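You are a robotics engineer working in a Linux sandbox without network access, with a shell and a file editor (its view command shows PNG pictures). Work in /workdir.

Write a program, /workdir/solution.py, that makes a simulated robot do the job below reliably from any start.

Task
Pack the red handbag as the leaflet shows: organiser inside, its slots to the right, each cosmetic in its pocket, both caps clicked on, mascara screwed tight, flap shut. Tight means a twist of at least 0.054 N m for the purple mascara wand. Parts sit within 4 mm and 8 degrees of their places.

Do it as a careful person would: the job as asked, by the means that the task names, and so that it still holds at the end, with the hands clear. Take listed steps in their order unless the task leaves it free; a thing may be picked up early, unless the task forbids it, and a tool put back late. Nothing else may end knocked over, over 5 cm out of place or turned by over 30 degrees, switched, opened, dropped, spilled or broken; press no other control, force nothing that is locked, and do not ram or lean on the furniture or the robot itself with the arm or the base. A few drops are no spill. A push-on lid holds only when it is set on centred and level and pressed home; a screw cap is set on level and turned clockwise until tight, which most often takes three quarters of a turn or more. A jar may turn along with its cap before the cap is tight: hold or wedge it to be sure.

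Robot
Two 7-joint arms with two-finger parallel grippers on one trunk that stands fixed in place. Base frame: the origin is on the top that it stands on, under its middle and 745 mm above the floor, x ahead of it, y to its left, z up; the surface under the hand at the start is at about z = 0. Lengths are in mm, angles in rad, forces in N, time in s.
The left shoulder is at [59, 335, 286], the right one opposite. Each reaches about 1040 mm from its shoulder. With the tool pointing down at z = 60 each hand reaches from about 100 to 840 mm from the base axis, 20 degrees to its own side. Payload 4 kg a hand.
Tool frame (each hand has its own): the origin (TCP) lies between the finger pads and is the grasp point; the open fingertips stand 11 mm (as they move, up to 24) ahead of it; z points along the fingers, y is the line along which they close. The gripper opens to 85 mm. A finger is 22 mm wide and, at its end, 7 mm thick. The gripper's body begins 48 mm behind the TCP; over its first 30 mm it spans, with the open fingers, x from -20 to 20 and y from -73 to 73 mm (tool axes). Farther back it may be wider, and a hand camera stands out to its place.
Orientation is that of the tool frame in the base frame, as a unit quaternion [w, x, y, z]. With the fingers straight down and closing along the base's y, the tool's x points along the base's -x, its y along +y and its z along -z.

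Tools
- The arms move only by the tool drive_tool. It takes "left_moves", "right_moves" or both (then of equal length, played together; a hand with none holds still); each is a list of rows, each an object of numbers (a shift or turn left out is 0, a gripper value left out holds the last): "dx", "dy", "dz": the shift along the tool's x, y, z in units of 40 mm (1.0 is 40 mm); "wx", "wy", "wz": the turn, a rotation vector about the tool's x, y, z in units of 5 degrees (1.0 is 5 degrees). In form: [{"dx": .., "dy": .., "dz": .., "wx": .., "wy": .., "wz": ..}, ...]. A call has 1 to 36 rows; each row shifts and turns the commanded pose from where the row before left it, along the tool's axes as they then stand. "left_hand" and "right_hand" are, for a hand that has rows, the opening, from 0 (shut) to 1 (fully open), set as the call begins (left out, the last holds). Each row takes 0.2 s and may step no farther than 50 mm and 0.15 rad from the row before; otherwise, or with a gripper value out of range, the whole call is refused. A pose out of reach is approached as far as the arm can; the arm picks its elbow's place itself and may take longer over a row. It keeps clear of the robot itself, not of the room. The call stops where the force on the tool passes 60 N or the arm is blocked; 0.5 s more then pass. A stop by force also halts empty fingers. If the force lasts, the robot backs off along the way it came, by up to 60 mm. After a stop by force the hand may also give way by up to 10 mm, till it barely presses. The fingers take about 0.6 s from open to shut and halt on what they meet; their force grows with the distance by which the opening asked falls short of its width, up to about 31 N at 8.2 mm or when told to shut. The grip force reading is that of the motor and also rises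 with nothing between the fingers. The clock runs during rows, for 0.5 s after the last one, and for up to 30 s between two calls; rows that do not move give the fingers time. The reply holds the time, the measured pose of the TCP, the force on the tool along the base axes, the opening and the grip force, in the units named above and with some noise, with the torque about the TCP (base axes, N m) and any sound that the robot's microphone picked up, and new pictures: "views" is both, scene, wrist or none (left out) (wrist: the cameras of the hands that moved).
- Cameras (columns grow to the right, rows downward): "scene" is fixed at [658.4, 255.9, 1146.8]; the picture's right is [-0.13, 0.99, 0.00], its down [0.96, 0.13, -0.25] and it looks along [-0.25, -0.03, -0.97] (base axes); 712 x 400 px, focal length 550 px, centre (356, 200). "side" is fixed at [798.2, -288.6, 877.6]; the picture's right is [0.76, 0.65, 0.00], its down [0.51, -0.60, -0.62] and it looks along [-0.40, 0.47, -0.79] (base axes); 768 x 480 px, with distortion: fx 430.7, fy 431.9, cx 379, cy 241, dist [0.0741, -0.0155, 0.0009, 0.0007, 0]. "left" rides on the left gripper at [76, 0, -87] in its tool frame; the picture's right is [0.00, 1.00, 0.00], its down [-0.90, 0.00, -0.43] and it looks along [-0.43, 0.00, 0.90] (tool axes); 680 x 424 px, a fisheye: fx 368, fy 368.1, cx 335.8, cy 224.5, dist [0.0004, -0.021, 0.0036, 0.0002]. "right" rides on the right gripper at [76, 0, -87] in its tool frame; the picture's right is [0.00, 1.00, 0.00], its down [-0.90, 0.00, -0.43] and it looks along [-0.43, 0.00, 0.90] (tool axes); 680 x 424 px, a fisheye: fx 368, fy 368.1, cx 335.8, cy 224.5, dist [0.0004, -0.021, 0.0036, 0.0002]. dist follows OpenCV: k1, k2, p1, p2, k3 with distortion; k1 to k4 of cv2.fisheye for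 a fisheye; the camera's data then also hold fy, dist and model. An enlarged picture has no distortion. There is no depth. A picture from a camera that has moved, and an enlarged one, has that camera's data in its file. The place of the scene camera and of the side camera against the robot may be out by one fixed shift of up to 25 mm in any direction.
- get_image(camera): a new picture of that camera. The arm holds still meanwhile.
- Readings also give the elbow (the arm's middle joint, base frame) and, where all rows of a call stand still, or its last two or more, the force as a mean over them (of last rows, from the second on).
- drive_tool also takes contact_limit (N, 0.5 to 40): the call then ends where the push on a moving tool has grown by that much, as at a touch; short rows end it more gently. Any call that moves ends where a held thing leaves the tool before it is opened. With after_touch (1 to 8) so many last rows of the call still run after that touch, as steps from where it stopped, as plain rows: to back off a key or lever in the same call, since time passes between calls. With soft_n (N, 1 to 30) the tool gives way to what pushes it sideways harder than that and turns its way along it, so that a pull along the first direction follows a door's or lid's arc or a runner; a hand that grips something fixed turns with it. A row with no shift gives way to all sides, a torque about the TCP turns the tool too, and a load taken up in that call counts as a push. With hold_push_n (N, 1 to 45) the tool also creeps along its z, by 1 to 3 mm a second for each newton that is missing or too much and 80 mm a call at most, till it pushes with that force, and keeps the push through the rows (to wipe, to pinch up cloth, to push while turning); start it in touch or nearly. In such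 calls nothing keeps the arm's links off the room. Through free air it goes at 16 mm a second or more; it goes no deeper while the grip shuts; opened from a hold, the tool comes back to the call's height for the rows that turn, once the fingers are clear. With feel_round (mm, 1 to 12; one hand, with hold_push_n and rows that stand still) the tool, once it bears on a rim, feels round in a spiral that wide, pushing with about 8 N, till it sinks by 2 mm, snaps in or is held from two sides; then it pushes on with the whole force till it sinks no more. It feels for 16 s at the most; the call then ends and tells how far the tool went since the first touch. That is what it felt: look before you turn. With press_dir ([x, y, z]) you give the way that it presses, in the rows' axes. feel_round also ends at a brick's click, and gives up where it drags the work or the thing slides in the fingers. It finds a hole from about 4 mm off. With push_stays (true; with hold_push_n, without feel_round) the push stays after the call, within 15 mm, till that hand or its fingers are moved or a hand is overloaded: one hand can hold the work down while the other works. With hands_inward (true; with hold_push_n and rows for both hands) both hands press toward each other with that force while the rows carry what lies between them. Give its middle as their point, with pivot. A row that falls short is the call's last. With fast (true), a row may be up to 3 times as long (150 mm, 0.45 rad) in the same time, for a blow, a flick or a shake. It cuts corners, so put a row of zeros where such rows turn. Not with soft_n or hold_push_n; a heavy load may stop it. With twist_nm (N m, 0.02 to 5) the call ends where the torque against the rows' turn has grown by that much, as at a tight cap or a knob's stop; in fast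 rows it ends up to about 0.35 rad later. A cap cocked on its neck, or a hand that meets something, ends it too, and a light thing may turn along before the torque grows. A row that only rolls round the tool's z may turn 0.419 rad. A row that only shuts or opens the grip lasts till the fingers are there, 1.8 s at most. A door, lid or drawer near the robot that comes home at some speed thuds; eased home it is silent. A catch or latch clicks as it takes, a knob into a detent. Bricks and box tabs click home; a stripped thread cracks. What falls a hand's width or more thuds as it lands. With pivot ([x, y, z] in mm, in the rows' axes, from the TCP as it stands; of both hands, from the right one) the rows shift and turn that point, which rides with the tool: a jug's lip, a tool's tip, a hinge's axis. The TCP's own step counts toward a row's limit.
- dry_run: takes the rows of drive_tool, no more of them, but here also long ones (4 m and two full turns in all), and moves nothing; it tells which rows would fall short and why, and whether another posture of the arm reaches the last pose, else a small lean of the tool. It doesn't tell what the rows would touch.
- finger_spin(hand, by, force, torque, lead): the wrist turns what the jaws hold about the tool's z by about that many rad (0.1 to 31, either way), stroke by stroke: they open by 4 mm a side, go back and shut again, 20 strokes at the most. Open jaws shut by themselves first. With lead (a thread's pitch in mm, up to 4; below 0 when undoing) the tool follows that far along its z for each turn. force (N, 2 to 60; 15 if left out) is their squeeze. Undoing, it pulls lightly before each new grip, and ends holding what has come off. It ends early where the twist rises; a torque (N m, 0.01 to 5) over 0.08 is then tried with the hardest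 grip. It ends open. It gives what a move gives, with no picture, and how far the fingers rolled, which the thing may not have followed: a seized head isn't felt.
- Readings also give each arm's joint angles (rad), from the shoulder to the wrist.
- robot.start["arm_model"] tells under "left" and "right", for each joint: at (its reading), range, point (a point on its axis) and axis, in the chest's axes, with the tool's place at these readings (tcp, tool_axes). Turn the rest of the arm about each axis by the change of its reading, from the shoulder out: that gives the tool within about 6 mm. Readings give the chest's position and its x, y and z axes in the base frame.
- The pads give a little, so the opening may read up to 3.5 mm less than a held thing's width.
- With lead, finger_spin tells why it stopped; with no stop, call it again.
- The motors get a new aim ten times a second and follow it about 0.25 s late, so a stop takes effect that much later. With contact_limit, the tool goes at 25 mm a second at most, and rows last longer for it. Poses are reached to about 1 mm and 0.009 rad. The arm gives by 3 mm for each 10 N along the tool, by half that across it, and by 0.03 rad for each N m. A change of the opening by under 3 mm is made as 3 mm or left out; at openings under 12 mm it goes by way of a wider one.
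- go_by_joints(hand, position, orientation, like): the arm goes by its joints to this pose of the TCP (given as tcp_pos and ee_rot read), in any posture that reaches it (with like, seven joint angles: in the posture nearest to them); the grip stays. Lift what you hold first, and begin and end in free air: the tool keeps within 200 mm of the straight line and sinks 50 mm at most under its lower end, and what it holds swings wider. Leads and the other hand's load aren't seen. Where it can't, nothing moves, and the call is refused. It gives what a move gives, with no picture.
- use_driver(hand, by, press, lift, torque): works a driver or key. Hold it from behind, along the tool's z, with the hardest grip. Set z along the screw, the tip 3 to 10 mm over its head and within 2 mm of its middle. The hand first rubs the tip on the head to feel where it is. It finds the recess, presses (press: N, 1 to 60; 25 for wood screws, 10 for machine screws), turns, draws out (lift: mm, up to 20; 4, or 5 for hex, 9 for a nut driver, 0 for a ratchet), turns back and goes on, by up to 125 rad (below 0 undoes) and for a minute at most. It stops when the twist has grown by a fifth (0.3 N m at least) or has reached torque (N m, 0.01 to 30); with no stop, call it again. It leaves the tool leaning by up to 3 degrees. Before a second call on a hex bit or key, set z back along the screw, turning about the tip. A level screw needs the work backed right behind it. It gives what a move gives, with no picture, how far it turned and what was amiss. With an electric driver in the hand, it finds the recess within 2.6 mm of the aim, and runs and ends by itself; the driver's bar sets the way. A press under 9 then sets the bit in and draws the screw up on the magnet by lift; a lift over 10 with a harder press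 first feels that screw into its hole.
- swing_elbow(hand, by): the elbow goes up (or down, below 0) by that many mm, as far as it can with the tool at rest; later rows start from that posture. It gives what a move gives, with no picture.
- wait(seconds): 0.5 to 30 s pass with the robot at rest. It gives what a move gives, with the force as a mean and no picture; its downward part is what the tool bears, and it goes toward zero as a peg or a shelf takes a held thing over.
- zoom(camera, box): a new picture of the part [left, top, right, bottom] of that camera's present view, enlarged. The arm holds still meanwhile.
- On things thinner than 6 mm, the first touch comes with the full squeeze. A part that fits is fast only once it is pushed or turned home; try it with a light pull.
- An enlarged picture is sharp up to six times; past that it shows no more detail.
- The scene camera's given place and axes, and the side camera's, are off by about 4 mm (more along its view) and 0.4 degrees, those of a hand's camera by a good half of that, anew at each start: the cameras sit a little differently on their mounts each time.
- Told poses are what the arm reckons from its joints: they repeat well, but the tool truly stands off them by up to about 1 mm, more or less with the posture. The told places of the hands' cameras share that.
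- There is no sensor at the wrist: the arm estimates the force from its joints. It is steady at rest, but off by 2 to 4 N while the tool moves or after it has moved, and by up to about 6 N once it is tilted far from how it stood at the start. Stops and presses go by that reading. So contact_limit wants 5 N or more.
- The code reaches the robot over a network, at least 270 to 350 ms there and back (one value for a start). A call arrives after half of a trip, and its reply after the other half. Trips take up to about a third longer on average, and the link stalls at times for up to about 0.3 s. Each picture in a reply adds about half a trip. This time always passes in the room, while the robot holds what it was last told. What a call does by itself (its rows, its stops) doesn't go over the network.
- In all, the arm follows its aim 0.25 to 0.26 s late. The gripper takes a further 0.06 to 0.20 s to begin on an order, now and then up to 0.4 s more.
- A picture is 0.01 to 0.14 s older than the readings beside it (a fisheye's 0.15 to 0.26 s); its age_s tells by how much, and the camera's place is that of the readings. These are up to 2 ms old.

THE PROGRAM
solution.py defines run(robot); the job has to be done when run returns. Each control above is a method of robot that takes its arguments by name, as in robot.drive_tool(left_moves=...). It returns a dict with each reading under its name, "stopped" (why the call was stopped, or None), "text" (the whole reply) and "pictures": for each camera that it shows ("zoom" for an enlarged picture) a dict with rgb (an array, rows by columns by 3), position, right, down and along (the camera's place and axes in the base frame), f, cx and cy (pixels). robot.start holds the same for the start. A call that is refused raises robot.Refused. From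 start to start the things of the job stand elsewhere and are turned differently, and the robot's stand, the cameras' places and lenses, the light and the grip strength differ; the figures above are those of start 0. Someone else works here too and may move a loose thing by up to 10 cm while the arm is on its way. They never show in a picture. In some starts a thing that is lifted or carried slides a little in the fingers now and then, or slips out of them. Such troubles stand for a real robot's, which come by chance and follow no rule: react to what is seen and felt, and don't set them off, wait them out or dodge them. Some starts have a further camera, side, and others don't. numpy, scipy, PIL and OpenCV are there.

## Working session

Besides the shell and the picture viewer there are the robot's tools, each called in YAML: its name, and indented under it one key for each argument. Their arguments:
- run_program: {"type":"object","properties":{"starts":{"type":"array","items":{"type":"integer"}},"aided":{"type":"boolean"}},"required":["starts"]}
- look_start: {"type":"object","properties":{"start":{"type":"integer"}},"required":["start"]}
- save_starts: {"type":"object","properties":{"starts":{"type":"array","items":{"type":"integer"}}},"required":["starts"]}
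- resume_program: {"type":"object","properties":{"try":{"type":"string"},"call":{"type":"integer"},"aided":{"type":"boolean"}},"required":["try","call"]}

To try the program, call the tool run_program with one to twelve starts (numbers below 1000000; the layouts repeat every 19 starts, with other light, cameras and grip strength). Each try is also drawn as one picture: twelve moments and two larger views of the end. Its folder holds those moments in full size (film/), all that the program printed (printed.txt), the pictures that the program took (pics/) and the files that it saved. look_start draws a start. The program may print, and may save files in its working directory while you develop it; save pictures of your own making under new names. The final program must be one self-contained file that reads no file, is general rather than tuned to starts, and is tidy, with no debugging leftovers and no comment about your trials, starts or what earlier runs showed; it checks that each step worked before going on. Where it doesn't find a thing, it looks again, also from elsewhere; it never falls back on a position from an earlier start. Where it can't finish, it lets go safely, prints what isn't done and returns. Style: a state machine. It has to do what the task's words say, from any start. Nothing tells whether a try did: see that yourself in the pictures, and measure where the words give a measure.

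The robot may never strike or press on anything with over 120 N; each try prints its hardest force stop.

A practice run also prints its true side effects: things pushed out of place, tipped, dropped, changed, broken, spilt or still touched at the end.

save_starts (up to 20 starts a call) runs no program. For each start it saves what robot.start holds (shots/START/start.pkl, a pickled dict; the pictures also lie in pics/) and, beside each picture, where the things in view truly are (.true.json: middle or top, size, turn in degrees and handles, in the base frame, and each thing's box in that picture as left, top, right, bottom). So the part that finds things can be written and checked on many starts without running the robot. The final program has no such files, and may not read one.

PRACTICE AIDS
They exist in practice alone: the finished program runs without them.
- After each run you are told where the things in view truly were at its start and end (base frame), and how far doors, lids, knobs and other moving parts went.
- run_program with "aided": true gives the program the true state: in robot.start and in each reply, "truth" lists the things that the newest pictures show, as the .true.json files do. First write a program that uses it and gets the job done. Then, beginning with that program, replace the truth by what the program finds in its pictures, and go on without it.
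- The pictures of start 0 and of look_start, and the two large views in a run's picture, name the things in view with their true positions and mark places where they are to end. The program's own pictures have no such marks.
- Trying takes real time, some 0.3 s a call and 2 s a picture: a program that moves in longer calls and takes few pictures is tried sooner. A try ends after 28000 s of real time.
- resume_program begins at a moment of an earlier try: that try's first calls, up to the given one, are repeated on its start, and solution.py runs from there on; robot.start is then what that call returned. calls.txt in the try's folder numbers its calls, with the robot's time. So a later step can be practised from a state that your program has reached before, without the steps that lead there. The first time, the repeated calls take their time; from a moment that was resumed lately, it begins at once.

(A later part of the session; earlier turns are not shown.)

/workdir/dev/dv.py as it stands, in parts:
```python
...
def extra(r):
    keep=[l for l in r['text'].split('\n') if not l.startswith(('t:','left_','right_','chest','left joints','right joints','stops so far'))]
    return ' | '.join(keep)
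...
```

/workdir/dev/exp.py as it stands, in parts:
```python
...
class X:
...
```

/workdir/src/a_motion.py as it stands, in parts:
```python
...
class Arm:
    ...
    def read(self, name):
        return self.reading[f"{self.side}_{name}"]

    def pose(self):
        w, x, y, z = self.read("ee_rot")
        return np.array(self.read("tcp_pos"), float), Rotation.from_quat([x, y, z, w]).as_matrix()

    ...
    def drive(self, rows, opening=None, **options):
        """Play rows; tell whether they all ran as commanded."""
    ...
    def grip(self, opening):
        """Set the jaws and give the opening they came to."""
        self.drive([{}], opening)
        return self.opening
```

resume_program:
  try: "012_start17"
  call: 103
  aided: true

```text
start 17: the program ran to its end; ended at 286 s after 55 calls; force stops 0; side effects: bag mascara wand is still touched; picture: runs/013_start17/film.png
truly, at the start (base frame, mm): red handbag middle [348.0, 287.0, 80.0], turned 89.0 degrees; beige organiser middle [240.0, 30.0, 72.0], turned 89.0 degrees; gold lipstick middle [359.0, -43.0, 46.0], turned 89.0 degrees; purple mascara middle [360.0, 27.0, 41.0], turned 89.0 degrees; teal perfume spray middle [361.0, 97.0, 50.0], turned 89.0 degrees; orange serum bottle middle [411.0, 486.0, 69.0], turned 89.0 degrees; pink highlighter carton middle [301.0, 507.0, 46.0], turned 89.0 degrees; black blusher compact middle [302.0, 587.0, 40.0], turned 89.0 degrees; gold lipstick cap middle [439.0, -44.0, 31.0], turned 89.0 degrees; purple mascara wand middle [440.0, 26.0, 70.0], turned 89.0 degrees; teal perfume cap middle [441.0, 96.0, 35.0], turned 89.0 degrees; steel wand stand middle [440.0, 26.0, 49.0], turned 89.0 degrees; red handbag flap middle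 [238.0, 288.0, 163.0], turned to 172.0 degrees (shut 0.0, open 172.0); white work board middle [338.0, 287.0, 11.0], turned 89.0 degrees
truly, at the end (base frame, mm): red handbag middle [349.0, 287.0, 80.0], turned 89.0 degrees; beige organiser middle [351.0, 287.0, 78.0], turned 90.0 degrees; gold lipstick middle [351.0, 191.0, 70.0], turned -90.0 degrees; purple mascara middle [351.0, 224.0, 66.0], turned -105.0 degrees; teal perfume spray middle [351.0, 256.0, 75.0], turned -170.0 degrees; orange serum bottle middle [411.0, 486.0, 69.0], turned 89.0 degrees; pink highlighter carton middle [301.0, 507.0, 46.0], turned 89.0 degrees; black blusher compact middle [302.0, 587.0, 40.0], turned 89.0 degrees; gold lipstick cap middle [351.0, 191.0, 90.0], turned 90.0 degrees; purple mascara wand middle [351.0, 224.0, 92.0], turned -91.0 degrees; teal perfume cap middle [351.0, 256.0, 108.0], turned 100.0 degrees; red handbag flap middle [239.0, 288.0, 163.0], turned to 172.0 degrees (shut 0.0, open 172.0); white work board middle [338.0, 287.0, 11.0], turned 89.0 degrees; steel wand stand middle [440.0, 26.0, 49.0], turned 89.0 degrees
truly, parts that move: red handbag flap turns from 0 (shut) to 172 (open) degrees: 172 at the start, 172 to 172 on the way, 172 at the end
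 90.0 j7 2.847
 #36 drive l 5 {'hold_push_n': 15} [351.0, 222.7, 136.4] F [-0.7, 0.1, 15.0] M [0.24, 0.36, 0.22] op 16.0 21.6   t 259.7
   wand [351.0, 222.0, 93.0] 149.0 0 [51.0, 134.0] tube -100.0 [351.0, 223.0, 66.0] rel 111.0 org [351.0, 287.0, 78.0] 90.0 j7 3.093
 #38 drive l 1 {'left_hand': 0.2823529411764706} [351.3, 222.4, 136.3] F [1.2, -0.2, -1.7] M [0.25, 0.24, 0.28] op 23.5 0.1   t 261.9
 #39 drive l 12  [348.8, 224.6, 129.8] F [0.6, 0.1, -1.0] M [0.13, -0.07, 0.13] op 23.5 0.1   t 266.6
 #40 drive l 2  [348.8, 224.5, 129.9] F [0.5, 0.1, -0.9] M [0.14, -0.08, 0.13] op 23.5 0.0   t 267.8
 #41 drive l 1 {'left_hand': 0.0} [348.8, 224.5, 129.9] F [0.6, 0.1, -0.9] M [0.13, -0.08, 0.14] op 16.0 22.0   t 269.2
   wand [350.0, 224.0, 93.0] 149.0 0 [52.0, 135.0] tube -101.0 [350.0, 224.0, 66.0] rel 110.0 org [350.0, 287.0, 78.0] 89.0 j7 0.23
 #43 drive l 5 {'hold_push_n': 15} [350.0, 224.3, 129.2] F [-1.5, 0.9, 13.6] M [0.12, -0.02, 0.13] op 16.0 22.1   t 271.6
 #44 drive l 5 {'hold_push_n': 15} [350.3, 224.0, 129.0] F [-1.3, 0.5, 12.8] M [0.2, 0.02, 0.06] op 16.0 21.8   t 273.5
   wand [351.0, 223.0, 93.0] 109.0 1 [51.0, 134.0] tube -101.0 [351.0, 223.0, 66.0] rel 150.0 org [350.0, 287.0, 78.0] 90.0 j7 0.766
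 #46 drive l 5 {'hold_push_n': 15} [350.2, 224.3, 128.7] F [0.1, -0.3, 13.5] M [0.05, 0.2, 0.06] op 16.0 21.6   t 275.8
   wand [351.0, 223.0, 93.0] 69.0 0 [51.0, 134.0] tube -102.0 [351.0, 223.0, 66.0] rel 189.0 org [350.0, 287.0, 78.0] 90.0 j7 1.276
 #48 drive l 5 {'hold_push_n': 15} [350.4, 224.4, 128.6] F [-0.9, 0.5, 12.1] M [0.13, -0.2, 0.03] op 16.0 21.7   t 278.1
   wand [351.0, 223.0, 92.0] 29.0 0 [51.0, 134.0] tube -103.0 [351.0, 223.0, 66.0] rel 228.0 org [350.0, 287.0, 78.0] 90.0 j7 1.791
 #50 drive l 5 {'hold_push_n': 15} [349.9, 224.2, 128.4] F [-0.5, 1.0, 13.1] M [0.27, 0.01, 0.07] op 16.0 21.8   t 280.5
   wand [350.0, 223.0, 92.0] -11.0 1 [51.0, 134.0] tube -103.0 [350.0, 223.0, 66.0] rel 268.0 org [350.0, 287.0, 78.0] 90.0 j7 2.321
 #52 drive l 5 {'hold_push_n': 15} [350.7, 224.1, 128.1] F [-1.4, 0.6, 14.5] M [0.24, 0.38, 0.02] op 16.0 21.7   t 282.9
   wand [351.0, 223.0, 92.0] -51.0 0 [50.0, 134.0] tube -104.0 [351.0, 223.0, 66.0] rel 307.0 org [350.0, 287.0, 78.0] 90.0 j7 2.885
 #54 drive l 5 {'hold_push_n': 15} [350.2, 223.9, 127.8] F [-1.9, 0.1, 13.3] M [0.15, 0.25, 0.11] op 16.0 22.4   t 285.2
   wand [351.0, 224.0, 92.0] -91.0 0 [50.0, 133.0] tube -105.0 [351.0, 224.0, 66.0] rel 346.0 org [351.0, 287.0, 78.0] 90.0 j7 3.093
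```

```bash
cd /workdir; cut -c1-200 runs/013_start17/printed.txt | head -40
```

```text
   wand [350.0, 222.0, 95.0] -91.0 0 [54.0, 137.0] tube -91.0 [350.0, 223.0, 66.0] rel 0.0 org [351.0, 287.0, 78.0] 89.0 j7 1.044
 #2 drive l 1 {'left_hand': 0.2823529411764706} [349.8, 223.6, 146.5] F [-0.6, -0.5, -0.1] M [0.08, 0.01, -0.02] op 23.5 0.0   t 213.2
 #3 drive l 12  [349.7, 223.9, 146.2] F [0.3, 1.3, 0.4] M [-0.18, -0.22, 0.16] op 23.5 0.0   t 216.4
 #4 drive l 2  [349.7, 223.9, 146.2] F [0.3, 1.4, 0.4] M [-0.18, -0.21, 0.16] op 23.5 0.1   t 217.6
 #5 drive l 1 {'left_hand': 0.0} [349.8, 224.0, 146.2] F [0.3, 1.4, 0.5] M [-0.18, -0.21, 0.16] op 16.0 21.5   t 218.9
   wand [350.0, 223.0, 95.0] -91.0 1 [54.0, 137.0] tube -91.0 [350.0, 223.0, 66.0] rel 0.0 org [351.0, 287.0, 78.0] 89.0 j7 -0.834
 #7 drive l 5 {'hold_push_n': 15} [351.4, 223.4, 145.6] F [-0.6, 1.1, 14.6] M [-0.13, -0.26, 0.16] op 16.0 22.1   t 221.2
 #8 drive l 5 {'hold_push_n': 15} [351.8, 222.7, 145.2] F [-0.7, 1.1, 16.4] M [0.05, 0.23, 0.02] op 16.0 22.4   t 223.1
   wand [352.0, 222.0, 95.0] -131.0 1 [53.0, 136.0] tube -92.0 [351.0, 222.0, 66.0] rel 39.0 org [352.0, 287.0, 78.0] 89.0 j7 -0.211
 #10 drive l 5 {'hold_push_n': 15} [351.8, 222.6, 144.9] F [0.3, 0.3, 14.9] M [-0.04, 0.03, 0.03] op 16.0 21.9   t 225.4
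   wand [352.0, 223.0, 94.0] -171.0 1 [53.0, 136.0] tube -93.0 [352.0, 223.0, 66.0] rel 78.0 org [352.0, 287.0, 78.0] 89.0 j7 0.415
 #12 drive l 5 {'hold_push_n': 15} [351.3, 222.3, 144.7] F [-1.1, 0.8, 14.2] M [0.13, -0.06, 0.25] op 15.5 21.9   t 228.0
   wand [352.0, 222.0, 94.0] 149.0 0 [53.0, 136.0] tube -94.0 [352.0, 223.0, 66.0] rel 117.0 org [352.0, 287.0, 78.0] 89.0 j7 1.023
 #14 drive l 5 {'hold_push_n': 15} [351.1, 222.3, 144.6] F [-1.3, 0.5, 15.1] M [0.17, 0.04, -0.02] op 15.5 21.7   t 230.3
   wand [352.0, 223.0, 94.0] 109.0 0 [53.0, 136.0] tube -94.0 [352.0, 223.0, 66.0] rel 157.0 org [352.0, 287.0, 78.0] 89.0 j7 1.613
 #16 drive l 5 {'hold_push_n': 15} [351.2, 222.5, 144.3] F [0.0, -1.2, 13.8] M [0.34, -0.15, 0.11] op 15.5 22.1   t 232.7
   wand [352.0, 223.0, 94.0] 69.0 1 [52.0, 136.0] tube -95.0 [352.0, 223.0, 66.0] rel 196.0 org [352.0, 287.0, 78.0] 89.0 j7 2.189
 #18 drive l 5 {'hold_push_n': 15} [351.2, 222.1, 143.6] F [-1.5, 0.4, 15.4] M [-0.06, -0.22, 0.26] op 15.5 21.5   t 235.0
   wand [352.0, 222.0, 94.0] 29.0 1 [52.0, 135.0] tube -96.0 [352.0, 223.0, 66.0] rel 235.0 org [352.0, 287.0, 78.0] 89.0 j7 2.726
 #20 drive l 1 {'left_hand': 0.2823529411764706} [351.0, 221.9, 143.1] F [-1.1, 0.4, 0.6] M [-0.08, -0.17, 0.33] op 23.5 0.0   t 237.4
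 #21 drive l 12  [349.9, 223.0, 138.7] F [-1.5, 0.2, 2.7] M [0.25, -0.4, 0.04] op 23.5 0.0   t 241.2
 #22 drive l 2  [349.5, 223.3, 138.7] F [-1.4, -0.1, 2.3] M [0.28, -0.41, 0.05] op 23.5 0.0   t 242.5
 #23 drive l 1 {'left_hand': 0.0} [349.5, 223.3, 138.8] F [-1.9, -0.1, 0.4] M [0.3, -0.45, 0.02] op 16.0 21.8   t 243.7
   wand [350.0, 223.0, 94.0] 29.0 0 [53.0, 136.0] tube -96.0 [350.0, 223.0, 66.0] rel 235.0 org [350.0, 287.0, 78.0] 89.0 j7 0.15
 #25 drive l 5 {'hold_push_n': 15} [350.4, 223.8, 138.2] F [-2.4, -0.7, 14.6] M [0.29, -0.17, 0.0] op 16.0 21.3   t 246.0
 #26 drive l 5 {'hold_push_n': 15} [350.4, 223.4, 137.9] F [-1.9, 2.1, 14.6] M [0.22, -0.01, 0.29] op 16.0 21.5   t 247.9
   wand [351.0, 223.0, 94.0] -11.0 1 [52.0, 135.0] tube -97.0 [350.0, 223.0, 66.0] rel 274.0 org [350.0, 287.0, 78.0] 90.0 j7 0.674
 #28 drive l 5 {'hold_push_n': 15} [350.6, 223.5, 137.6] F [-2.0, -0.4, 13.4] M [0.17, -0.07, 0.18] op 16.0 21.7   t 250.2
   wand [351.0, 222.0, 93.0] -51.0 1 [52.0, 135.0] tube -97.0 [351.0, 223.0, 66.0] rel 314.0 org [350.0, 287.0, 78.0] 90.0 j7 1.178
 #30 drive l 5 {'hold_push_n': 15} [350.3, 223.1, 137.3] F [0.0, 0.2, 15.0] M [0.24, 0.28, -0.04] op 16.0 21.6   t 252.6
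   wand [351.0, 222.0, 93.0] -91.0 1 [52.0, 135.0] tube -98.0 [351.0, 222.0, 66.0] rel 353.0 org [350.0, 287.0, 78.0] 90.0 j7 1.7
 #32 drive l 5 {'hold_push_n': 15} [350.8, 222.9, 137.1] F [-1.3, 0.2, 14.2] M [0.19, 0.22, 0.08] op 16.0 21.8   t 254.9
   wand [351.0, 222.0, 93.0] -131.0 0 [52.0, 135.0] tube -99.0 [351.0, 222.0, 66.0] rel 32.0 org [350.0, 287.0, 78.0] 90.0 j7 2.258
 #34 drive l 5 {'hold_push_n': 15} [350.8, 223.0, 136.8] F [-0.9, 0.3, 13.9] M [0.26, 0.3, 0.14] op 16.0 21.6   t 257.3
   wand [351.0, 222.0, 93.0] -171.0 0 [51.0, 135.0] tube -99.0 [351.0, 222.0, 66.0] rel 72.0 org [350.0, 287.0, 78.0] 90.0 j7 2.847
 #36 drive l 5 {'hold_push_n': 15} [351.0, 222.7, 136.4] F [-0.7, 0.1, 15.0] M [0.24, 0.36, 0.22] op 16.0 21.6   t 259.7
   wand [351.0, 222.0, 93.0] 149.0 0 [51.0, 134.0] tube -100.0 [351.0, 223.0, 66.0] rel 111.0 org [351.0, 287.0, 78.0] 90.0 j7 3.093
 #38 drive l 1 {'left_hand': 0.2823529411764706} [351.3, 222.4, 136.3] F [1.2, -0.2, -1.7] M [0.25, 0.24, 0.28] op 23.5 0.1   t 261.9
 #39 drive l 12  [348.8, 224.6, 129.8] F [0.6, 0.1, -1.0] M [0.13, -0.07, 0.13] op 23.5 0.1   t 266.6
 #40 drive l 2  [348.8, 224.5, 129.9] F [0.5, 0.1, -0.9] M [0.14, -0.08, 0.13] op 23.5 0.0   t 267.8
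```

```bash
cd /workdir; cat > solution.py <<'EOF'
exec(open('/workdir/dev/exp.py').read())
def run(robot):
    x=X(robot,[-0.539,-0.548,-2.41,0.00162,0.00022,-0.00017]); L=x.L
    def st():
        x.robot.v=False; x.robot.get_image(camera='left'); x.robot.v=True
        w,m,o=x.T['purple mascara wand'],x.T['purple mascara'],x.T['beige organiser']
        print('   wand',w['centre'],w['yaw'],w['tilt'],w['foot_top_z'],'tube',m['yaw'],m['centre'],'rel',(m['yaw']-w['yaw'])%360,'org',o['centre'],o['yaw'],'j7',L.read('joint angles')[6])
    st()
    def roll(deg,n,**k): return L.drive([{'wz':deg/5/n}]*n,**k)
    def unload():
        f=L.read('contact_force')[2]; L.drive([{'dz':-f*0.31/40},{},{}])
    for stroke in range(3):
        L.grip(24)
        back=-170 if stroke==0 else -260
        roll(back,13); L.drive([{}]*2); L.grip(0)
        L.drive([{}]*5,hold_push_n=15)
        roll(260,26,hold_push_n=15,twist_nm=0.07); st(); unload()
    L.grip(24); roll(-260,13); L.drive([{}]*2); L.grip(0)
    L.drive([{}]*5,hold_push_n=8)
    for k in range(8):
        roll(30,5,hold_push_n=8,twist_nm=0.07); st()
    unload()
    L.grip(24); roll(-240,13); L.drive([{}]*2); L.grip(0); st()
    for f in (8,12,16,20,25,30):
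        L.drive([{}]*5,hold_push_n=f)
        roll(40,8,hold_push_n=f,twist_nm=0.07); st()
    unload(); L.grip(24); st()
EOF
```

```text
(no output)
```

resume_program:
  try: "012_start17"
  call: 103
  aided: true

```text
start 17: the program ran to its end; ended at 336 s after 73 calls; force stops 0; side effects: bag perfume cap is still touched; picture: runs/014_start17/film.png
truly, at the start (base frame, mm): red handbag middle [348.0, 287.0, 80.0], turned 89.0 degrees; beige organiser middle [240.0, 30.0, 72.0], turned 89.0 degrees; gold lipstick middle [359.0, -43.0, 46.0], turned 89.0 degrees; purple mascara middle [360.0, 27.0, 41.0], turned 89.0 degrees; teal perfume spray middle [361.0, 97.0, 50.0], turned 89.0 degrees; orange serum bottle middle [411.0, 486.0, 69.0], turned 89.0 degrees; pink highlighter carton middle [301.0, 507.0, 46.0], turned 89.0 degrees; black blusher compact middle [302.0, 587.0, 40.0], turned 89.0 degrees; gold lipstick cap middle [439.0, -44.0, 31.0], turned 89.0 degrees; purple mascara wand middle [440.0, 26.0, 70.0], turned 89.0 degrees; teal perfume cap middle [441.0, 96.0, 35.0], turned 89.0 degrees; steel wand stand middle [440.0, 26.0, 49.0], turned 89.0 degrees; red handbag flap middle [238.0, 288.0, 163.0], turned to 172.0 degrees (shut 0.0, open 172.0); white work board middle [338.0, 287.0, 11.0], turned 89.0 degrees
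truly, at the end (base frame, mm): red handbag middle [349.0, 287.0, 80.0], turned 89.0 degrees; beige organiser middle [355.0, 288.0, 78.0], turned 90.0 degrees; purple mascara middle [355.0, 223.0, 66.0], turned -85.0 degrees; teal perfume spray middle [354.0, 259.0, 76.0], turned -170.0 degrees; orange serum bottle middle [411.0, 486.0, 69.0], turned 89.0 degrees; pink highlighter carton middle [301.0, 507.0, 46.0], turned 89.0 degrees; black blusher compact middle [302.0, 587.0, 40.0], turned 89.0 degrees; gold lipstick cap middle [355.0, 191.0, 90.0], turned 90.0 degrees; purple mascara wand middle [355.0, 223.0, 91.0], turned 88.0 degrees; teal perfume cap middle [354.0, 261.0, 109.0], turned 100.0 degrees; white work board middle [338.0, 287.0, 11.0], turned 89.0 degrees; red handbag flap middle [239.0, 288.0, 163.0], turned to 172.0 degrees (shut 0.0, open 172.0); steel wand stand middle [440.0, 26.0, 49.0], turned 89.0 degrees
truly, parts that move: red handbag flap turns from 0 (shut) to 172 (open) degrees: 172 at the start, 172 to 172 on the way, 172 at the end
 137.0] F [-2.1, 0.9, 10.2] M [0.2, 0.22, 0.19] op 15.5 21.3   t 309.3
 #57 drive l 8 {'hold_push_n': 12, 'twist_nm': 0.07} [354.1, 225.9, 136.7] F [-2.2, 0.2, 13.1] M [0.01, 0.13, 0.11] op 15.5 21.8   t 312.2
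   wand [354.0, 225.0, 92.0] -129.0 1 [50.0, 133.0] tube -80.0 [354.0, 225.0, 66.0] rel 49.0 org [353.0, 288.0, 78.0] 90.0 j7 -1.927
 #59 drive l 5 {'hold_push_n': 16} [354.3, 225.5, 136.7] F [-1.6, 1.7, 14.9] M [0.09, 0.18, 0.14] op 15.5 22.2   t 314.5
 #60 drive l 8 {'hold_push_n': 16, 'twist_nm': 0.07} [354.4, 225.9, 136.4] F [0.0, 0.5, 14.5] M [0.08, 0.11, 0.1] op 15.5 21.5   t 317.0
   wand [354.0, 225.0, 91.0] -169.0 1 [50.0, 133.0] tube -82.0 [354.0, 225.0, 66.0] rel 87.0 org [353.0, 288.0, 78.0] 90.0 j7 -1.306
 #62 drive l 5 {'hold_push_n': 20} [354.6, 225.9, 136.3] F [-1.2, 0.0, 20.1] M [0.12, 0.08, 0.17] op 15.5 21.6   t 319.3
 #63 drive l 8 {'hold_push_n': 20, 'twist_nm': 0.07} [355.0, 225.9, 136.1] F [-1.9, -0.6, 20.5] M [0.09, 0.07, 0.17] op 15.5 21.5   t 322.6
   wand [355.0, 225.0, 91.0] 151.0 1 [49.0, 133.0] tube -83.0 [354.0, 225.0, 66.0] rel 126.0 org [354.0, 288.0, 78.0] 90.0 j7 -0.696
 #65 drive l 5 {'hold_push_n': 25} [355.2, 225.6, 134.8] F [-2.4, -0.1, 24.3] M [-0.07, 0.05, 0.22] op 15.5 21.7   t 324.9
 #66 drive l 8 {'hold_push_n': 25, 'twist_nm': 0.07} [354.6, 225.8, 132.8] F [0.6, 2.0, 2.2] M [-0.22, 0.27, 0.12] op 15.5 22.1 stopped in row 6 (left hand): the torque grew by the amount asked; the commanded pose is now the measured one stopped in row 6 (left hand): the torque grew by the amount asked; the commanded pose is now the measured one t 326.9
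   wand [355.0, 225.0, 92.0] 128.0 1 [50.0, 133.0] tube -83.0 [355.0, 225.0, 66.0] rel 149.0 org [354.0, 288.0, 78.0] 90.0 j7 -0.353
 #68 drive l 5 {'hold_push_n': 30} [355.2, 225.4, 126.9] F [-2.1, 1.9, 23.6] M [0.03, 0.46, 0.22] op 15.5 21.7   t 329.2
 #69 drive l 8 {'hold_push_n': 30, 'twist_nm': 0.07} [355.8, 226.4, 119.0] F [-4.8, 1.2, 28.4] M [0.29, 0.13, 0.14] op 15.5 21.5   t 331.7
   wand [356.0, 225.0, 91.0] 88.0 1 [49.0, 132.0] tube -85.0 [356.0, 225.0, 65.0] rel 187.0 org [355.0, 288.0, 77.0] 90.0 j7 0.258
 #71 drive l 3  [355.7, 226.1, 119.8] F [-0.8, 0.7, 5.7] M [0.13, -0.08, 0.02] op 15.5 22.3   t 333.6
 #72 drive l 1 {'left_hand': 0.2823529411764706} [355.8, 226.0, 120.0] F [-0.5, -0.1, -0.1] M [0.13, -0.08, 0.02] op 24.8 0.1   t 335.2
   wand [355.0, 223.0, 91.0] 88.0 0 [50.0, 133.0] tube -85.0 [355.0, 223.0, 66.0] rel 187.0 org [355.0, 288.0, 78.0] 90.0 j7 0.257
```

```bash
cd /workdir; cut -c1-280 runs/014_start17/printed.txt
```

```text
   wand [350.0, 222.0, 95.0] -91.0 0 [54.0, 137.0] tube -91.0 [350.0, 223.0, 66.0] rel 0.0 org [351.0, 287.0, 78.0] 89.0 j7 1.044
 #2 drive l 1 {'left_hand': 0.2823529411764706} [349.8, 223.6, 146.5] F [-0.7, -0.5, -0.1] M [0.09, 0.01, -0.02] op 23.5 0.0   t 213.2
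 #3 drive l 13  [349.3, 223.4, 146.1] F [-0.2, 0.9, -1.6] M [0.07, -0.05, 0.06] op 23.5 0.0   t 216.8
 #4 drive l 2  [349.3, 223.4, 146.2] F [0.0, 0.7, -1.8] M [0.09, -0.04, 0.06] op 23.5 0.1   t 218.0
 #5 drive l 1 {'left_hand': 0.0} [349.3, 223.4, 146.2] F [-0.1, 0.7, -1.8] M [0.09, -0.03, 0.05] op 15.5 21.5   t 219.3
 #6 drive l 5 {'hold_push_n': 15} [351.7, 224.0, 145.4] F [-1.0, 0.0, 15.1] M [0.07, 0.0, 0.08] op 15.5 22.1   t 221.1
 #7 drive l 26 {'hold_push_n': 15, 'twist_nm': 0.07} [351.6, 223.8, 145.7] F [0.5, 0.2, 0.1] M [0.13, 0.1, 0.27] op 15.5 21.7 stopped in row 2 (left hand): the torque grew by the amount asked; the commanded pose is now the measured one stopped in row 2 (left hand): the torque gre
   wand [352.0, 223.0, 95.0] -99.0 0 [54.0, 137.0] tube -85.0 [352.0, 223.0, 66.0] rel 14.0 org [352.0, 287.0, 78.0] 89.0 j7 -1.216
 #9 drive l 3  [351.5, 223.6, 145.7] F [0.6, 0.3, 0.1] M [0.12, 0.08, 0.26] op 15.5 22.1   t 224.3
 #10 drive l 1 {'left_hand': 0.2823529411764706} [351.5, 223.6, 145.7] F [0.5, 0.1, -1.4] M [0.11, 0.07, 0.26] op 23.5 0.1   t 226.1
 #11 drive l 13  [351.0, 223.9, 145.3] F [1.5, 0.2, 1.6] M [0.0, 0.12, 0.2] op 23.5 0.0  left hand out of reach, approached as far as the arm can: row 9 (row 9: joint 6, 7 at its end (1 is at the shoulder); short by 2.0 mm and 0.07 rad) t 229.2
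 #12 drive l 2  [350.8, 224.1, 145.4] F [1.5, 0.2, 1.8] M [-0.01, 0.13, 0.2] op 23.5 0.2   t 230.4
 #13 drive l 1 {'left_hand': 0.0} [350.8, 224.1, 145.4] F [1.4, 0.3, 1.8] M [-0.01, 0.14, 0.21] op 15.5 21.8   t 231.7
 #14 drive l 5 {'hold_push_n': 15} [351.4, 223.8, 145.0] F [0.6, 1.1, 14.6] M [-0.04, 0.18, 0.21] op 15.5 21.5   t 233.5
 #15 drive l 26 {'hold_push_n': 15, 'twist_nm': 0.07} [352.4, 224.5, 142.9] F [0.2, 0.4, 13.8] M [0.36, 0.34, -0.01] op 15.5 22.4   t 242.1
   wand [353.0, 224.0, 94.0] 0.0 1 [52.0, 135.0] tube -91.0 [352.0, 224.0, 66.0] rel 269.0 org [352.0, 287.0, 78.0] 89.0 j7 0.747
 #17 drive l 3  [351.8, 224.1, 143.2] F [0.3, -0.2, 3.3] M [0.41, -0.05, 0.04] op 15.5 22.1   t 244.0
 #18 drive l 1 {'left_hand': 0.2823529411764706} [350.9, 223.6, 142.2] F [-0.7, -0.2, 0.6] M [0.43, -0.01, 0.04] op 23.5 0.2   t 245.3
 #19 drive l 13  [351.2, 223.4, 141.6] F [0.0, 0.1, -0.1] M [0.14, -0.21, 0.2] op 23.5 0.0   t 250.1
 #20 drive l 2  [351.3, 223.5, 141.6] F [0.5, 1.1, 0.1] M [-0.04, -0.18, 0.25] op 23.5 0.1   t 251.3
 #21 drive l 1 {'left_hand': 0.0} [351.3, 223.5, 141.6] F [0.5, 1.1, 0.1] M [-0.04, -0.18, 0.24] op 16.0 21.7   t 252.6
 #22 drive l 5 {'hold_push_n': 15} [351.3, 223.7, 140.8] F [0.8, 0.6, 14.9] M [0.0, -0.02, 0.29] op 16.0 22.1   t 254.4
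 #23 drive l 26 {'hold_push_n': 15, 'twist_nm': 0.07} [352.6, 224.1, 138.8] F [-0.1, 0.7, 14.7] M [0.29, 0.05, 0.15] op 16.0 21.7   t 262.1
   wand [353.0, 224.0, 93.0] 101.0 0 [51.0, 134.0] tube -95.0 [352.0, 224.0, 66.0] rel 164.0 org [352.0, 287.0, 78.0] 89.0 j7 0.768
 #25 drive l 3  [351.8, 224.2, 139.4] F [0.5, 0.0, 3.3] M [0.27, -0.23, 0.13] op 16.0 21.3   t 264.0
 #26 drive l 1 {'left_hand': 0.2823529411764706} [350.9, 223.6, 138.9] F [0.2, 0.0, 1.1] M [0.21, -0.08, 0.21] op 23.5 0.0   t 265.4
 #27 drive l 13  [350.9, 224.0, 138.5] F [-1.1, -1.1, -0.6] M [0.24, -0.21, -0.1] op 23.5 0.0   t 270.3
 #28 drive l 2  [350.9, 224.1, 138.5] F [-0.9, -1.2, -0.6] M [0.26, -0.17, -0.09] op 23.5 0.1   t 271.5
 #29 drive l 1 {'left_hand': 0.0} [350.9, 224.1, 138.4] F [-0.9, -1.2, -0.6] M [0.26, -0.18, -0.09] op 15.5 21.8   t 272.8
 #30 drive l 5 {'hold_push_n': 8} [351.4, 224.0, 138.2] F [-1.6, -1.2, 8.9] M [0.28, -0.1, -0.09] op 15.5 21.7   t 274.6
 #31 drive l 5 {'hold_push_n': 8, 'twist_nm': 0.07} [351.5, 224.0, 138.5] F [0.0, -0.5, -0.1] M [0.29, 0.04, 0.06] op 15.5 22.2 stopped in row 3 (left hand): the torque grew by the amount asked; the commanded pose is now the measured one stopped in row 3 (left hand): the torque g
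   wand [352.0, 224.0, 93.0] 94.0 0 [51.0, 134.0] tube -91.0 [352.0, 224.0, 66.0] rel 175.0 org [352.0, 287.0, 78.0] 89.0 j7 -2.95
 #33 drive l 5 {'hold_push_n': 8, 'twist_nm': 0.07} [351.8, 224.2, 138.4] F [0.0, -0.9, 1.2] M [0.35, -0.19, 0.17] op 15.5 21.7 stopped in row 3 (left hand): the torque grew by the amount asked; the commanded pose is now the measured one stopped in row 3 (left hand): the torque g
   wand [352.0, 224.0, 93.0] 87.0 0 [51.0, 134.0] tube -88.0 [352.0, 224.0, 66.0] rel 185.0 org [352.0, 287.0, 78.0] 89.0 j7 -2.838
 #35 drive l 5 {'hold_push_n': 8, 'twist_nm': 0.07} [351.8, 224.2, 138.4] F [-1.0, 0.6, 0.3] M [0.02, -0.03, 0.13] op 15.5 22.0 stopped in row 3 (left hand): the torque grew by the amount asked; the commanded pose is now the measured one stopped in row 3 (left hand): the torque g
   wand [352.0, 224.0, 93.0] 81.0 0 [51.0, 134.0] tube -84.0 [352.0, 224.0, 66.0] rel 195.0 org [352.0, 287.0, 78.0] 89.0 j7 -2.754
 #37 drive l 5 {'hold_push_n': 8, 'twist_nm': 0.07} [352.6, 223.9, 138.1] F [-1.3, 0.7, 6.6] M [0.07, 0.12, 0.09] op 15.5 22.0   t 282.7
   wand [353.0, 224.0, 93.0] 51.0 0 [51.0, 134.0] tube -88.0 [352.0, 224.0, 66.0] rel 221.0 org [352.0, 287.0, 78.0] 89.0 j7 -2.292
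 #39 drive l 5 {'hold_push_n': 8, 'twist_nm': 0.07} [352.8, 223.9, 138.2] F [-1.0, 0.9, 0.0] M [0.16, -0.02, 0.08] op 15.5 22.4 stopped in row 5 (left hand): the torque grew by the amount asked; the commanded pose is now the measured one stopped in row 5 (left hand): the torque g
   wand [353.0, 224.0, 93.0] 27.0 1 [51.0, 134.0] tube -83.0 [352.0, 224.0, 66.0] rel 250.0 org [352.0, 287.0, 78.0] 89.0 j7 -1.932
 #41 drive l 5 {'hold_push_n': 8, 'twist_nm': 0.07} [353.2, 224.9, 138.0] F [0.0, 0.3, 1.1] M [0.12, 0.02, 0.21] op 15.5 22.0 stopped in row 5 (left hand): the torque grew by the amount asked; the commanded pose is now the measured one stopped in row 5 (left hand): the torque gre
   wand [353.0, 224.0, 93.0] 5.0 1 [51.0, 134.0] tube -79.0 [353.0, 224.0, 66.0] rel 276.0 org [352.0, 287.0, 78.0] 89.0 j7 -1.588
 #43 drive l 5 {'hold_push_n': 8, 'twist_nm': 0.07} [353.7, 224.8, 137.6] F [-2.7, -0.4, 8.0] M [0.2, 0.21, 0.25] op 15.5 21.8   t 289.6
   wand [353.0, 224.0, 92.0] -25.0 1 [51.0, 134.0] tube -81.0 [353.0, 224.0, 66.0] rel 304.0 org [352.0, 287.0, 78.0] 89.0 j7 -1.129
 #45 drive l 5 {'hold_push_n': 8, 'twist_nm': 0.07} [353.5, 224.6, 137.4] F [-1.1, -0.1, 7.6] M [0.05, 0.13, 0.14] op 15.5 21.7   t 292.4
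   wand [353.0, 224.0, 92.0] -55.0 1 [50.0, 134.0] tube -82.0 [353.0, 224.0, 66.0] rel 333.0 org [353.0, 287.0, 78.0] 89.0 j7 -0.679
 #47 drive l 3  [353.5, 224.7, 137.6] F [0.2, 0.3, 1.5] M [0.1, 0.06, 0.1] op 15.5 21.7   t 294.2
 #48 drive l 1 {'left_hand': 0.2823529411764706} [353.3, 224.8, 136.5] F [1.0, -0.1, -1.1] M [0.19, 0.09, 0.12] op 23.5 0.1   t 295.5
 #49 drive l 13  [352.6, 225.7, 137.3] F [0.1, 1.0, 0.1] M [0.21, -0.05, 0.1] op 23.5 0.0  left hand out of reach, approached as far as the arm can: row 9 (row 9: joint 6, 7 at its end (1 is at the shoulder); short by 1.0 mm and 0.157 rad) t 299.0
 #50 drive l 2  [352.7, 225.6, 137.5] F [0.1, 1.0, 0.2] M [0.21, -0.05, 0.11] op 23.5 0.1   t 300.3
 #51 drive l 1 {'left_hand': 0.0} [352.7, 225.7, 137.5] F [0.0, 1.0, 0.2] M [0.23, -0.04, 0.1] op 15.5 21.5   t 301.5
   wand [353.0, 224.0, 92.0] -55.0 0 [51.0, 134.0] tube -82.0 [353.0, 224.0, 66.0] rel 333.0 org [353.0, 287.0, 78.0] 89.0 j7 -3.058
 #53 drive l 5 {'hold_push_n': 8} [353.3, 225.5, 137.1] F [-0.9, 1.2, 8.0] M [0.21, -0.01, 0.09] op 15.5 21.8   t 303.8
 #54 drive l 8 {'hold_push_n': 8, 'twist_nm': 0.07} [353.6, 226.4, 137.4] F [-0.5, 0.7, 0.4] M [0.19, 0.1, 0.2] op 15.5 21.5 stopped in row 8 (left hand): the torque grew by the amount asked; the commanded pose is now the measured one stopped in row 8 (left hand): the torque grew
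   wand [353.0, 225.0, 92.0] -88.0 0 [51.0, 134.0] tube -79.0 [353.0, 225.0, 66.0] rel 9.0 org [353.0, 288.0, 78.0] 90.0 j7 -2.546
 #56 drive l 5 {'hold_push_n': 12} [354.1, 226.1, 137.0] F [-2.1, 0.9, 10.2] M [0.2, 0.22, 0.19] op 15.5 21.3   t 309.3
 #57 drive l 8 {'hold_push_n': 12, 'twist_nm': 0.07} [354.1, 225.9, 136.7] F [-2.2, 0.2, 13.1] M [0.01, 0.13, 0.11] op 15.5 21.8   t 312.2
   wand [354.0, 225.0, 92.0] -129.0 1 [50.0, 133.0] tube -80.0 [354.0, 225.0, 66.0] rel 49.0 org [353.0, 288.0, 78.0] 90.0 j7 -1.927
 #59 drive l 5 {'hold_push_n': 16} [354.3, 225.5, 136.7] F [-1.6, 1.7, 14.9] M [0.09, 0.18, 0.14] op 15.5 22.2   t 314.5
 #60 drive l 8 {'hold_push_n': 16, 'twist_nm': 0.07} [354.4, 225.9, 136.4] F [0.0, 0.5, 14.5] M [0.08, 0.11, 0.1] op 15.5 21.5   t 317.0
   wand [354.0, 225.0, 91.0] -169.0 1 [50.0, 133.0] tube -82.0 [354.0, 225.0, 66.0] rel 87.0 org [353.0, 288.0, 78.0] 90.0 j7 -1.306
 #62 drive l 5 {'hold_push_n': 20} [354.6, 225.9, 136.3] F [-1.2, 0.0, 20.1] M [0.12, 0.08, 0.17] op 15.5 21.6   t 319.3
 #63 drive l 8 {'hold_push_n': 20, 'twist_nm': 0.07} [355.0, 225.9, 136.1] F [-1.9, -0.6, 20.5] M [0.09, 0.07, 0.17] op 15.5 21.5   t 322.6
   wand [355.0, 225.0, 91.0] 151.0 1 [49.0, 133.0] tube -83.0 [354.0, 225.0, 66.0] rel 126.0 org [354.0, 288.0, 78.0] 90.0 j7 -0.696
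 #65 drive l 5 {'hold_push_n': 25} [355.2, 225.6, 134.8] F [-2.4, -0.1, 24.3] M [-0.07, 0.05, 0.22] op 15.5 21.7   t 324.9
 #66 drive l 8 {'hold_push_n': 25, 'twist_nm': 0.07} [354.6, 225.8, 132.8] F [0.6, 2.0, 2.2] M [-0.22, 0.27, 0.12] op 15.5 22.1 stopped in row 6 (left hand): the torque grew by the amount asked; the commanded pose is now the measured one stopped in row 6 (left hand): the torque g
   wand [355.0, 225.0, 92.0] 128.0 1 [50.0, 133.0] tube -83.0 [355.0, 225.0, 66.0] rel 149.0 org [354.0, 288.0, 78.0] 90.0 j7 -0.353
 #68 drive l 5 {'hold_push_n': 30} [355.2, 225.4, 126.9] F [-2.1, 1.9, 23.6] M [0.03, 0.46, 0.22] op 15.5 21.7   t 329.2
 #69 drive l 8 {'hold_push_n': 30, 'twist_nm': 0.07} [355.8, 226.4, 119.0] F [-4.8, 1.2, 28.4] M [0.29, 0.13, 0.14] op 15.5 21.5   t 331.7
   wand [356.0, 225.0, 91.0] 88.0 1 [49.0, 132.0] tube -85.0 [356.0, 225.0, 65.0] rel 187.0 org [355.0, 288.0, 77.0] 90.0 j7 0.258
 #71 drive l 3  [355.7, 226.1, 119.8] F [-0.8, 0.7, 5.7] M [0.13, -0.08, 0.02] op 15.5 22.3   t 333.6
 #72 drive l 1 {'left_hand': 0.2823529411764706} [355.8, 226.0, 120.0] F [-0.5, -0.1, -0.1] M [0.13, -0.08, 0.02] op 24.8 0.1   t 335.2
   wand [355.0, 223.0, 91.0] 88.0 0 [50.0, 133.0] tube -85.0 [355.0, 223.0, 66.0] rel 187.0 org [355.0, 288.0, 78.0] 90.0 j7 0.257
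```

```bash
cd /workdir; cat > solution.py <<'EOF'
exec(open('/workdir/dev/exp.py').read())
def run(robot):
    x=X(robot,[-0.539,-0.548,-2.41,0.00162,0.00022,-0.00017]); L=x.L
    def st():
        v=x.robot.v; x.robot.v=False; x.robot.get_image(camera='left'); x.robot.v=v
        w,m,o=x.T['purple mascara wand'],x.T['purple mascara'],x.T['beige organiser']
        print('   wand',w['centre'],w['yaw'],w['tilt'],w['foot_top_z'],'tube',m['yaw'],m['centre'],'rel',(m['yaw']-w['yaw'])%360,'org',o['centre'],o['yaw'],'j7',L.read('joint angles')[6],'tcp',L.pose()[0],'F',L.read('contact_force'))
    st(); x.robot.v=False
    home=np.array([349.4,223.6,145.5])
    def roll(deg,n,**k): return L.drive([{'wz':deg/5/n}]*n,**k)
    def unload():
        f=L.read('contact_force')[2]; L.drive([{'dz':-(f*0.32+1)/40},{},{}])
    def rewind(deg):
        L.grip(24); L.drive([{'dz':-2/40},{},{}]); roll(-deg,12); L.drive([{}]*2)
        for k in range(2):
            p,a=L.pose(); d=a.T@(home-p)/40; L.drive([dict(dx=d[0],dy=d[1],dz=d[2]),{},{}])
        L.grip(0)
    for stroke in range(5):
        rewind(150 if stroke==0 else 260)
        L.drive([{}]*4,hold_push_n=8)
        roll(260,14,hold_push_n=8); st(); unload()
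    for f in (4,8,12,16,20,0):
        rewind(260)
        M=[]
        if f: L.drive([{}]*4,hold_push_n=f)
        else: L.grip(24)
        for k in range(13):
            roll(20,2,**({'hold_push_n':f} if f else {})); M.append(L.read('moment')[2])
            if 'heard' in L.heard: print(extra(L.reading))
            if k in(5,12): st()
        print('F',f,'M',M,np.mean(M)); unload(); st()
    L.grip(24); st()
EOF
```

```text
(no output)
```

resume_program:
  try: "012_start17"
  call: 103
  aided: true

```text
start 17: the program ran to its end; ended at 542 s after 208 calls; force stops 0; side effects: none; picture: runs/015_start17/film.png
truly, at the start (base frame, mm): red handbag middle [348.0, 287.0, 80.0], turned 89.0 degrees; beige organiser middle [240.0, 30.0, 72.0], turned 89.0 degrees; gold lipstick middle [359.0, -43.0, 46.0], turned 89.0 degrees; purple mascara middle [360.0, 27.0, 41.0], turned 89.0 degrees; teal perfume spray middle [361.0, 97.0, 50.0], turned 89.0 degrees; orange serum bottle middle [411.0, 486.0, 69.0], turned 89.0 degrees; pink highlighter carton middle [301.0, 507.0, 46.0], turned 89.0 degrees; black blusher compact middle [302.0, 587.0, 40.0], turned 89.0 degrees; gold lipstick cap middle [439.0, -44.0, 31.0], turned 89.0 degrees; purple mascara wand middle [440.0, 26.0, 70.0], turned 89.0 degrees; teal perfume cap middle [441.0, 96.0, 35.0], turned 89.0 degrees; steel wand stand middle [440.0, 26.0, 49.0], turned 89.0 degrees; red handbag flap middle [238.0, 288.0, 163.0], turned to 172.0 degrees (shut 0.0, open 172.0); white work board middle [338.0, 287.0, 11.0], turned 89.0 degrees
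truly, at the end (base frame, mm): red handbag middle [349.0, 287.0, 80.0], turned 89.0 degrees; beige organiser middle [353.0, 287.0, 78.0], turned 88.0 degrees; gold lipstick middle [350.0, 191.0, 71.0], turned -92.0 degrees; purple mascara middle [350.0, 223.0, 66.0], turned -118.0 degrees; teal perfume spray middle [353.0, 255.0, 75.0], turned 179.0 degrees; orange serum bottle middle [411.0, 486.0, 69.0], turned 89.0 degrees; pink highlighter carton middle [301.0, 507.0, 46.0], turned 89.0 degrees; black blusher compact middle [302.0, 587.0, 40.0], turned 89.0 degrees; gold lipstick cap middle [350.0, 191.0, 90.0], turned 88.0 degrees; purple mascara wand middle [350.0, 223.0, 91.0], turned -117.0 degrees; teal perfume cap middle [353.0, 255.0, 108.0], turned 89.0 degrees; red handbag flap middle [239.0, 288.0, 163.0], turned to 172.0 degrees (shut 0.0, open 172.0); white work board middle [338.0, 287.0, 11.0], turned 89.0 degrees; steel wand stand middle [440.0, 26.0, 49.0], turned 89.0 degrees
truly, parts that move: red handbag flap turns from 0 (shut) to 172 (open) degrees: 172 at the start, 172 to 172 on the way, 172 at the end
.0 1 [49.0, 132.0] tube -16.0 [352.0, 223.0, 66.0] rel 346.0 org [353.0, 288.0, 78.0] 88.0 j7 3.077 tcp [350.8 223.4 142.9] F [0.2, 0.7, 11.9]
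F 12 M [0.11, 0.03, 0.19, -0.06, 0.09, 0.14, 0.01, 0.13, 0.0, 0.24, 0.18, 0.25, 0.17] 0.11384615384615385
   wand [351.0, 224.0, 91.0] -2.0 1 [49.0, 132.0] tube -15.0 [351.0, 224.0, 66.0] rel 347.0 org [353.0, 288.0, 78.0] 88.0 j7 3.063 tcp [349.8 224.4 143.5] F [0.3, -1.2, 0.0]
   wand [352.0, 222.0, 90.0] -114.0 2 [48.0, 132.0] tube -123.0 [352.0, 223.0, 66.0] rel 351.0 org [353.0, 287.0, 78.0] 88.0 j7 1.152 tcp [351.1 223.3 141.7] F [-1.3, 0.0, 14.7]
   wand [350.0, 223.0, 90.0] 108.0 2 [49.0, 132.0] tube 99.0 [351.0, 223.0, 66.0] rel 351.0 org [353.0, 287.0, 78.0] 88.0 j7 3.079 tcp [351. 223. 141.] F [0.8, 0.2, 13.0]
F 16 M [0.1, 0.07, 0.0, 0.19, 0.12, -0.11, 0.07, 0.09, 0.1, 0.05, 0.06, -0.03, 0.08] 0.06076923076923076
   wand [349.0, 223.0, 91.0] 108.0 2 [49.0, 133.0] tube 98.0 [350.0, 223.0, 66.0] rel 350.0 org [353.0, 287.0, 78.0] 88.0 j7 3.082 tcp [349.5 223.7 141.5] F [2.6, -1.2, 1.8]
   wand [352.0, 222.0, 90.0] 17.0 1 [49.0, 132.0] tube 11.0 [352.0, 223.0, 66.0] rel 354.0 org [353.0, 287.0, 78.0] 88.0 j7 1.286 tcp [351.2 222.9 136. ] F [-0.8, 1.0, 17.9]
   wand [352.0, 222.0, 90.0] -117.0 0 [49.0, 132.0] tube -118.0 [352.0, 222.0, 66.0] rel 359.0 org [353.0, 287.0, 78.0] 88.0 j7 3.067 tcp [351.7 222.2 134.2] F [0.2, 0.4, 17.1]
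F 20 M [0.26, 0.14, 0.11, 0.22, 0.19, 0.12, 0.17, 0.29, 0.18, -0.04, 0.05, 0.0, 0.17] 0.14307692307692307
   wand [351.0, 222.0, 91.0] -117.0 0 [49.0, 132.0] tube -118.0 [351.0, 222.0, 66.0] rel 359.0 org [353.0, 287.0, 78.0] 88.0 j7 3.079 tcp [350.6 223.  134.6] F [-0.1, 0.1, 3.7]
   wand [350.0, 223.0, 91.0] -117.0 0 [49.0, 132.0] tube -118.0 [350.0, 223.0, 66.0] rel 359.0 org [353.0, 287.0, 78.0] 88.0 j7 1.147 tcp [349.2 223.2 145.1] F [0.9, -0.4, 0.3]
   wand [350.0, 223.0, 91.0] -117.0 0 [49.0, 132.0] tube -118.0 [350.0, 223.0, 66.0] rel 359.0 org [353.0, 287.0, 78.0] 88.0 j7 3.06 tcp [349.8 223.5 145.1] F [-0.4, -0.2, 0.1]
F 0 M [-0.04, 0.04, 0.13, 0.1, 0.18, 0.1, 0.11, 0.02, 0.12, 0.03, -0.09, 0.18, 0.31] 0.09153846153846155
   wand [350.0, 223.0, 91.0] -117.0 0 [49.0, 132.0] tube -118.0 [350.0, 223.0, 66.0] rel 359.0 org [353.0, 287.0, 78.0] 88.0 j7 3.061 tcp [349.6 223.3 146. ] F [-0.2, 0.0, -0.5]
   wand [350.0, 223.0, 91.0] -117.0 0 [49.0, 132.0] tube -118.0 [350.0, 223.0, 66.0] rel 359.0 org [353.0, 287.0, 78.0] 88.0 j7 3.061 tcp [349.6 223.3 146. ] F [-0.2, 0.0, -0.5]
```

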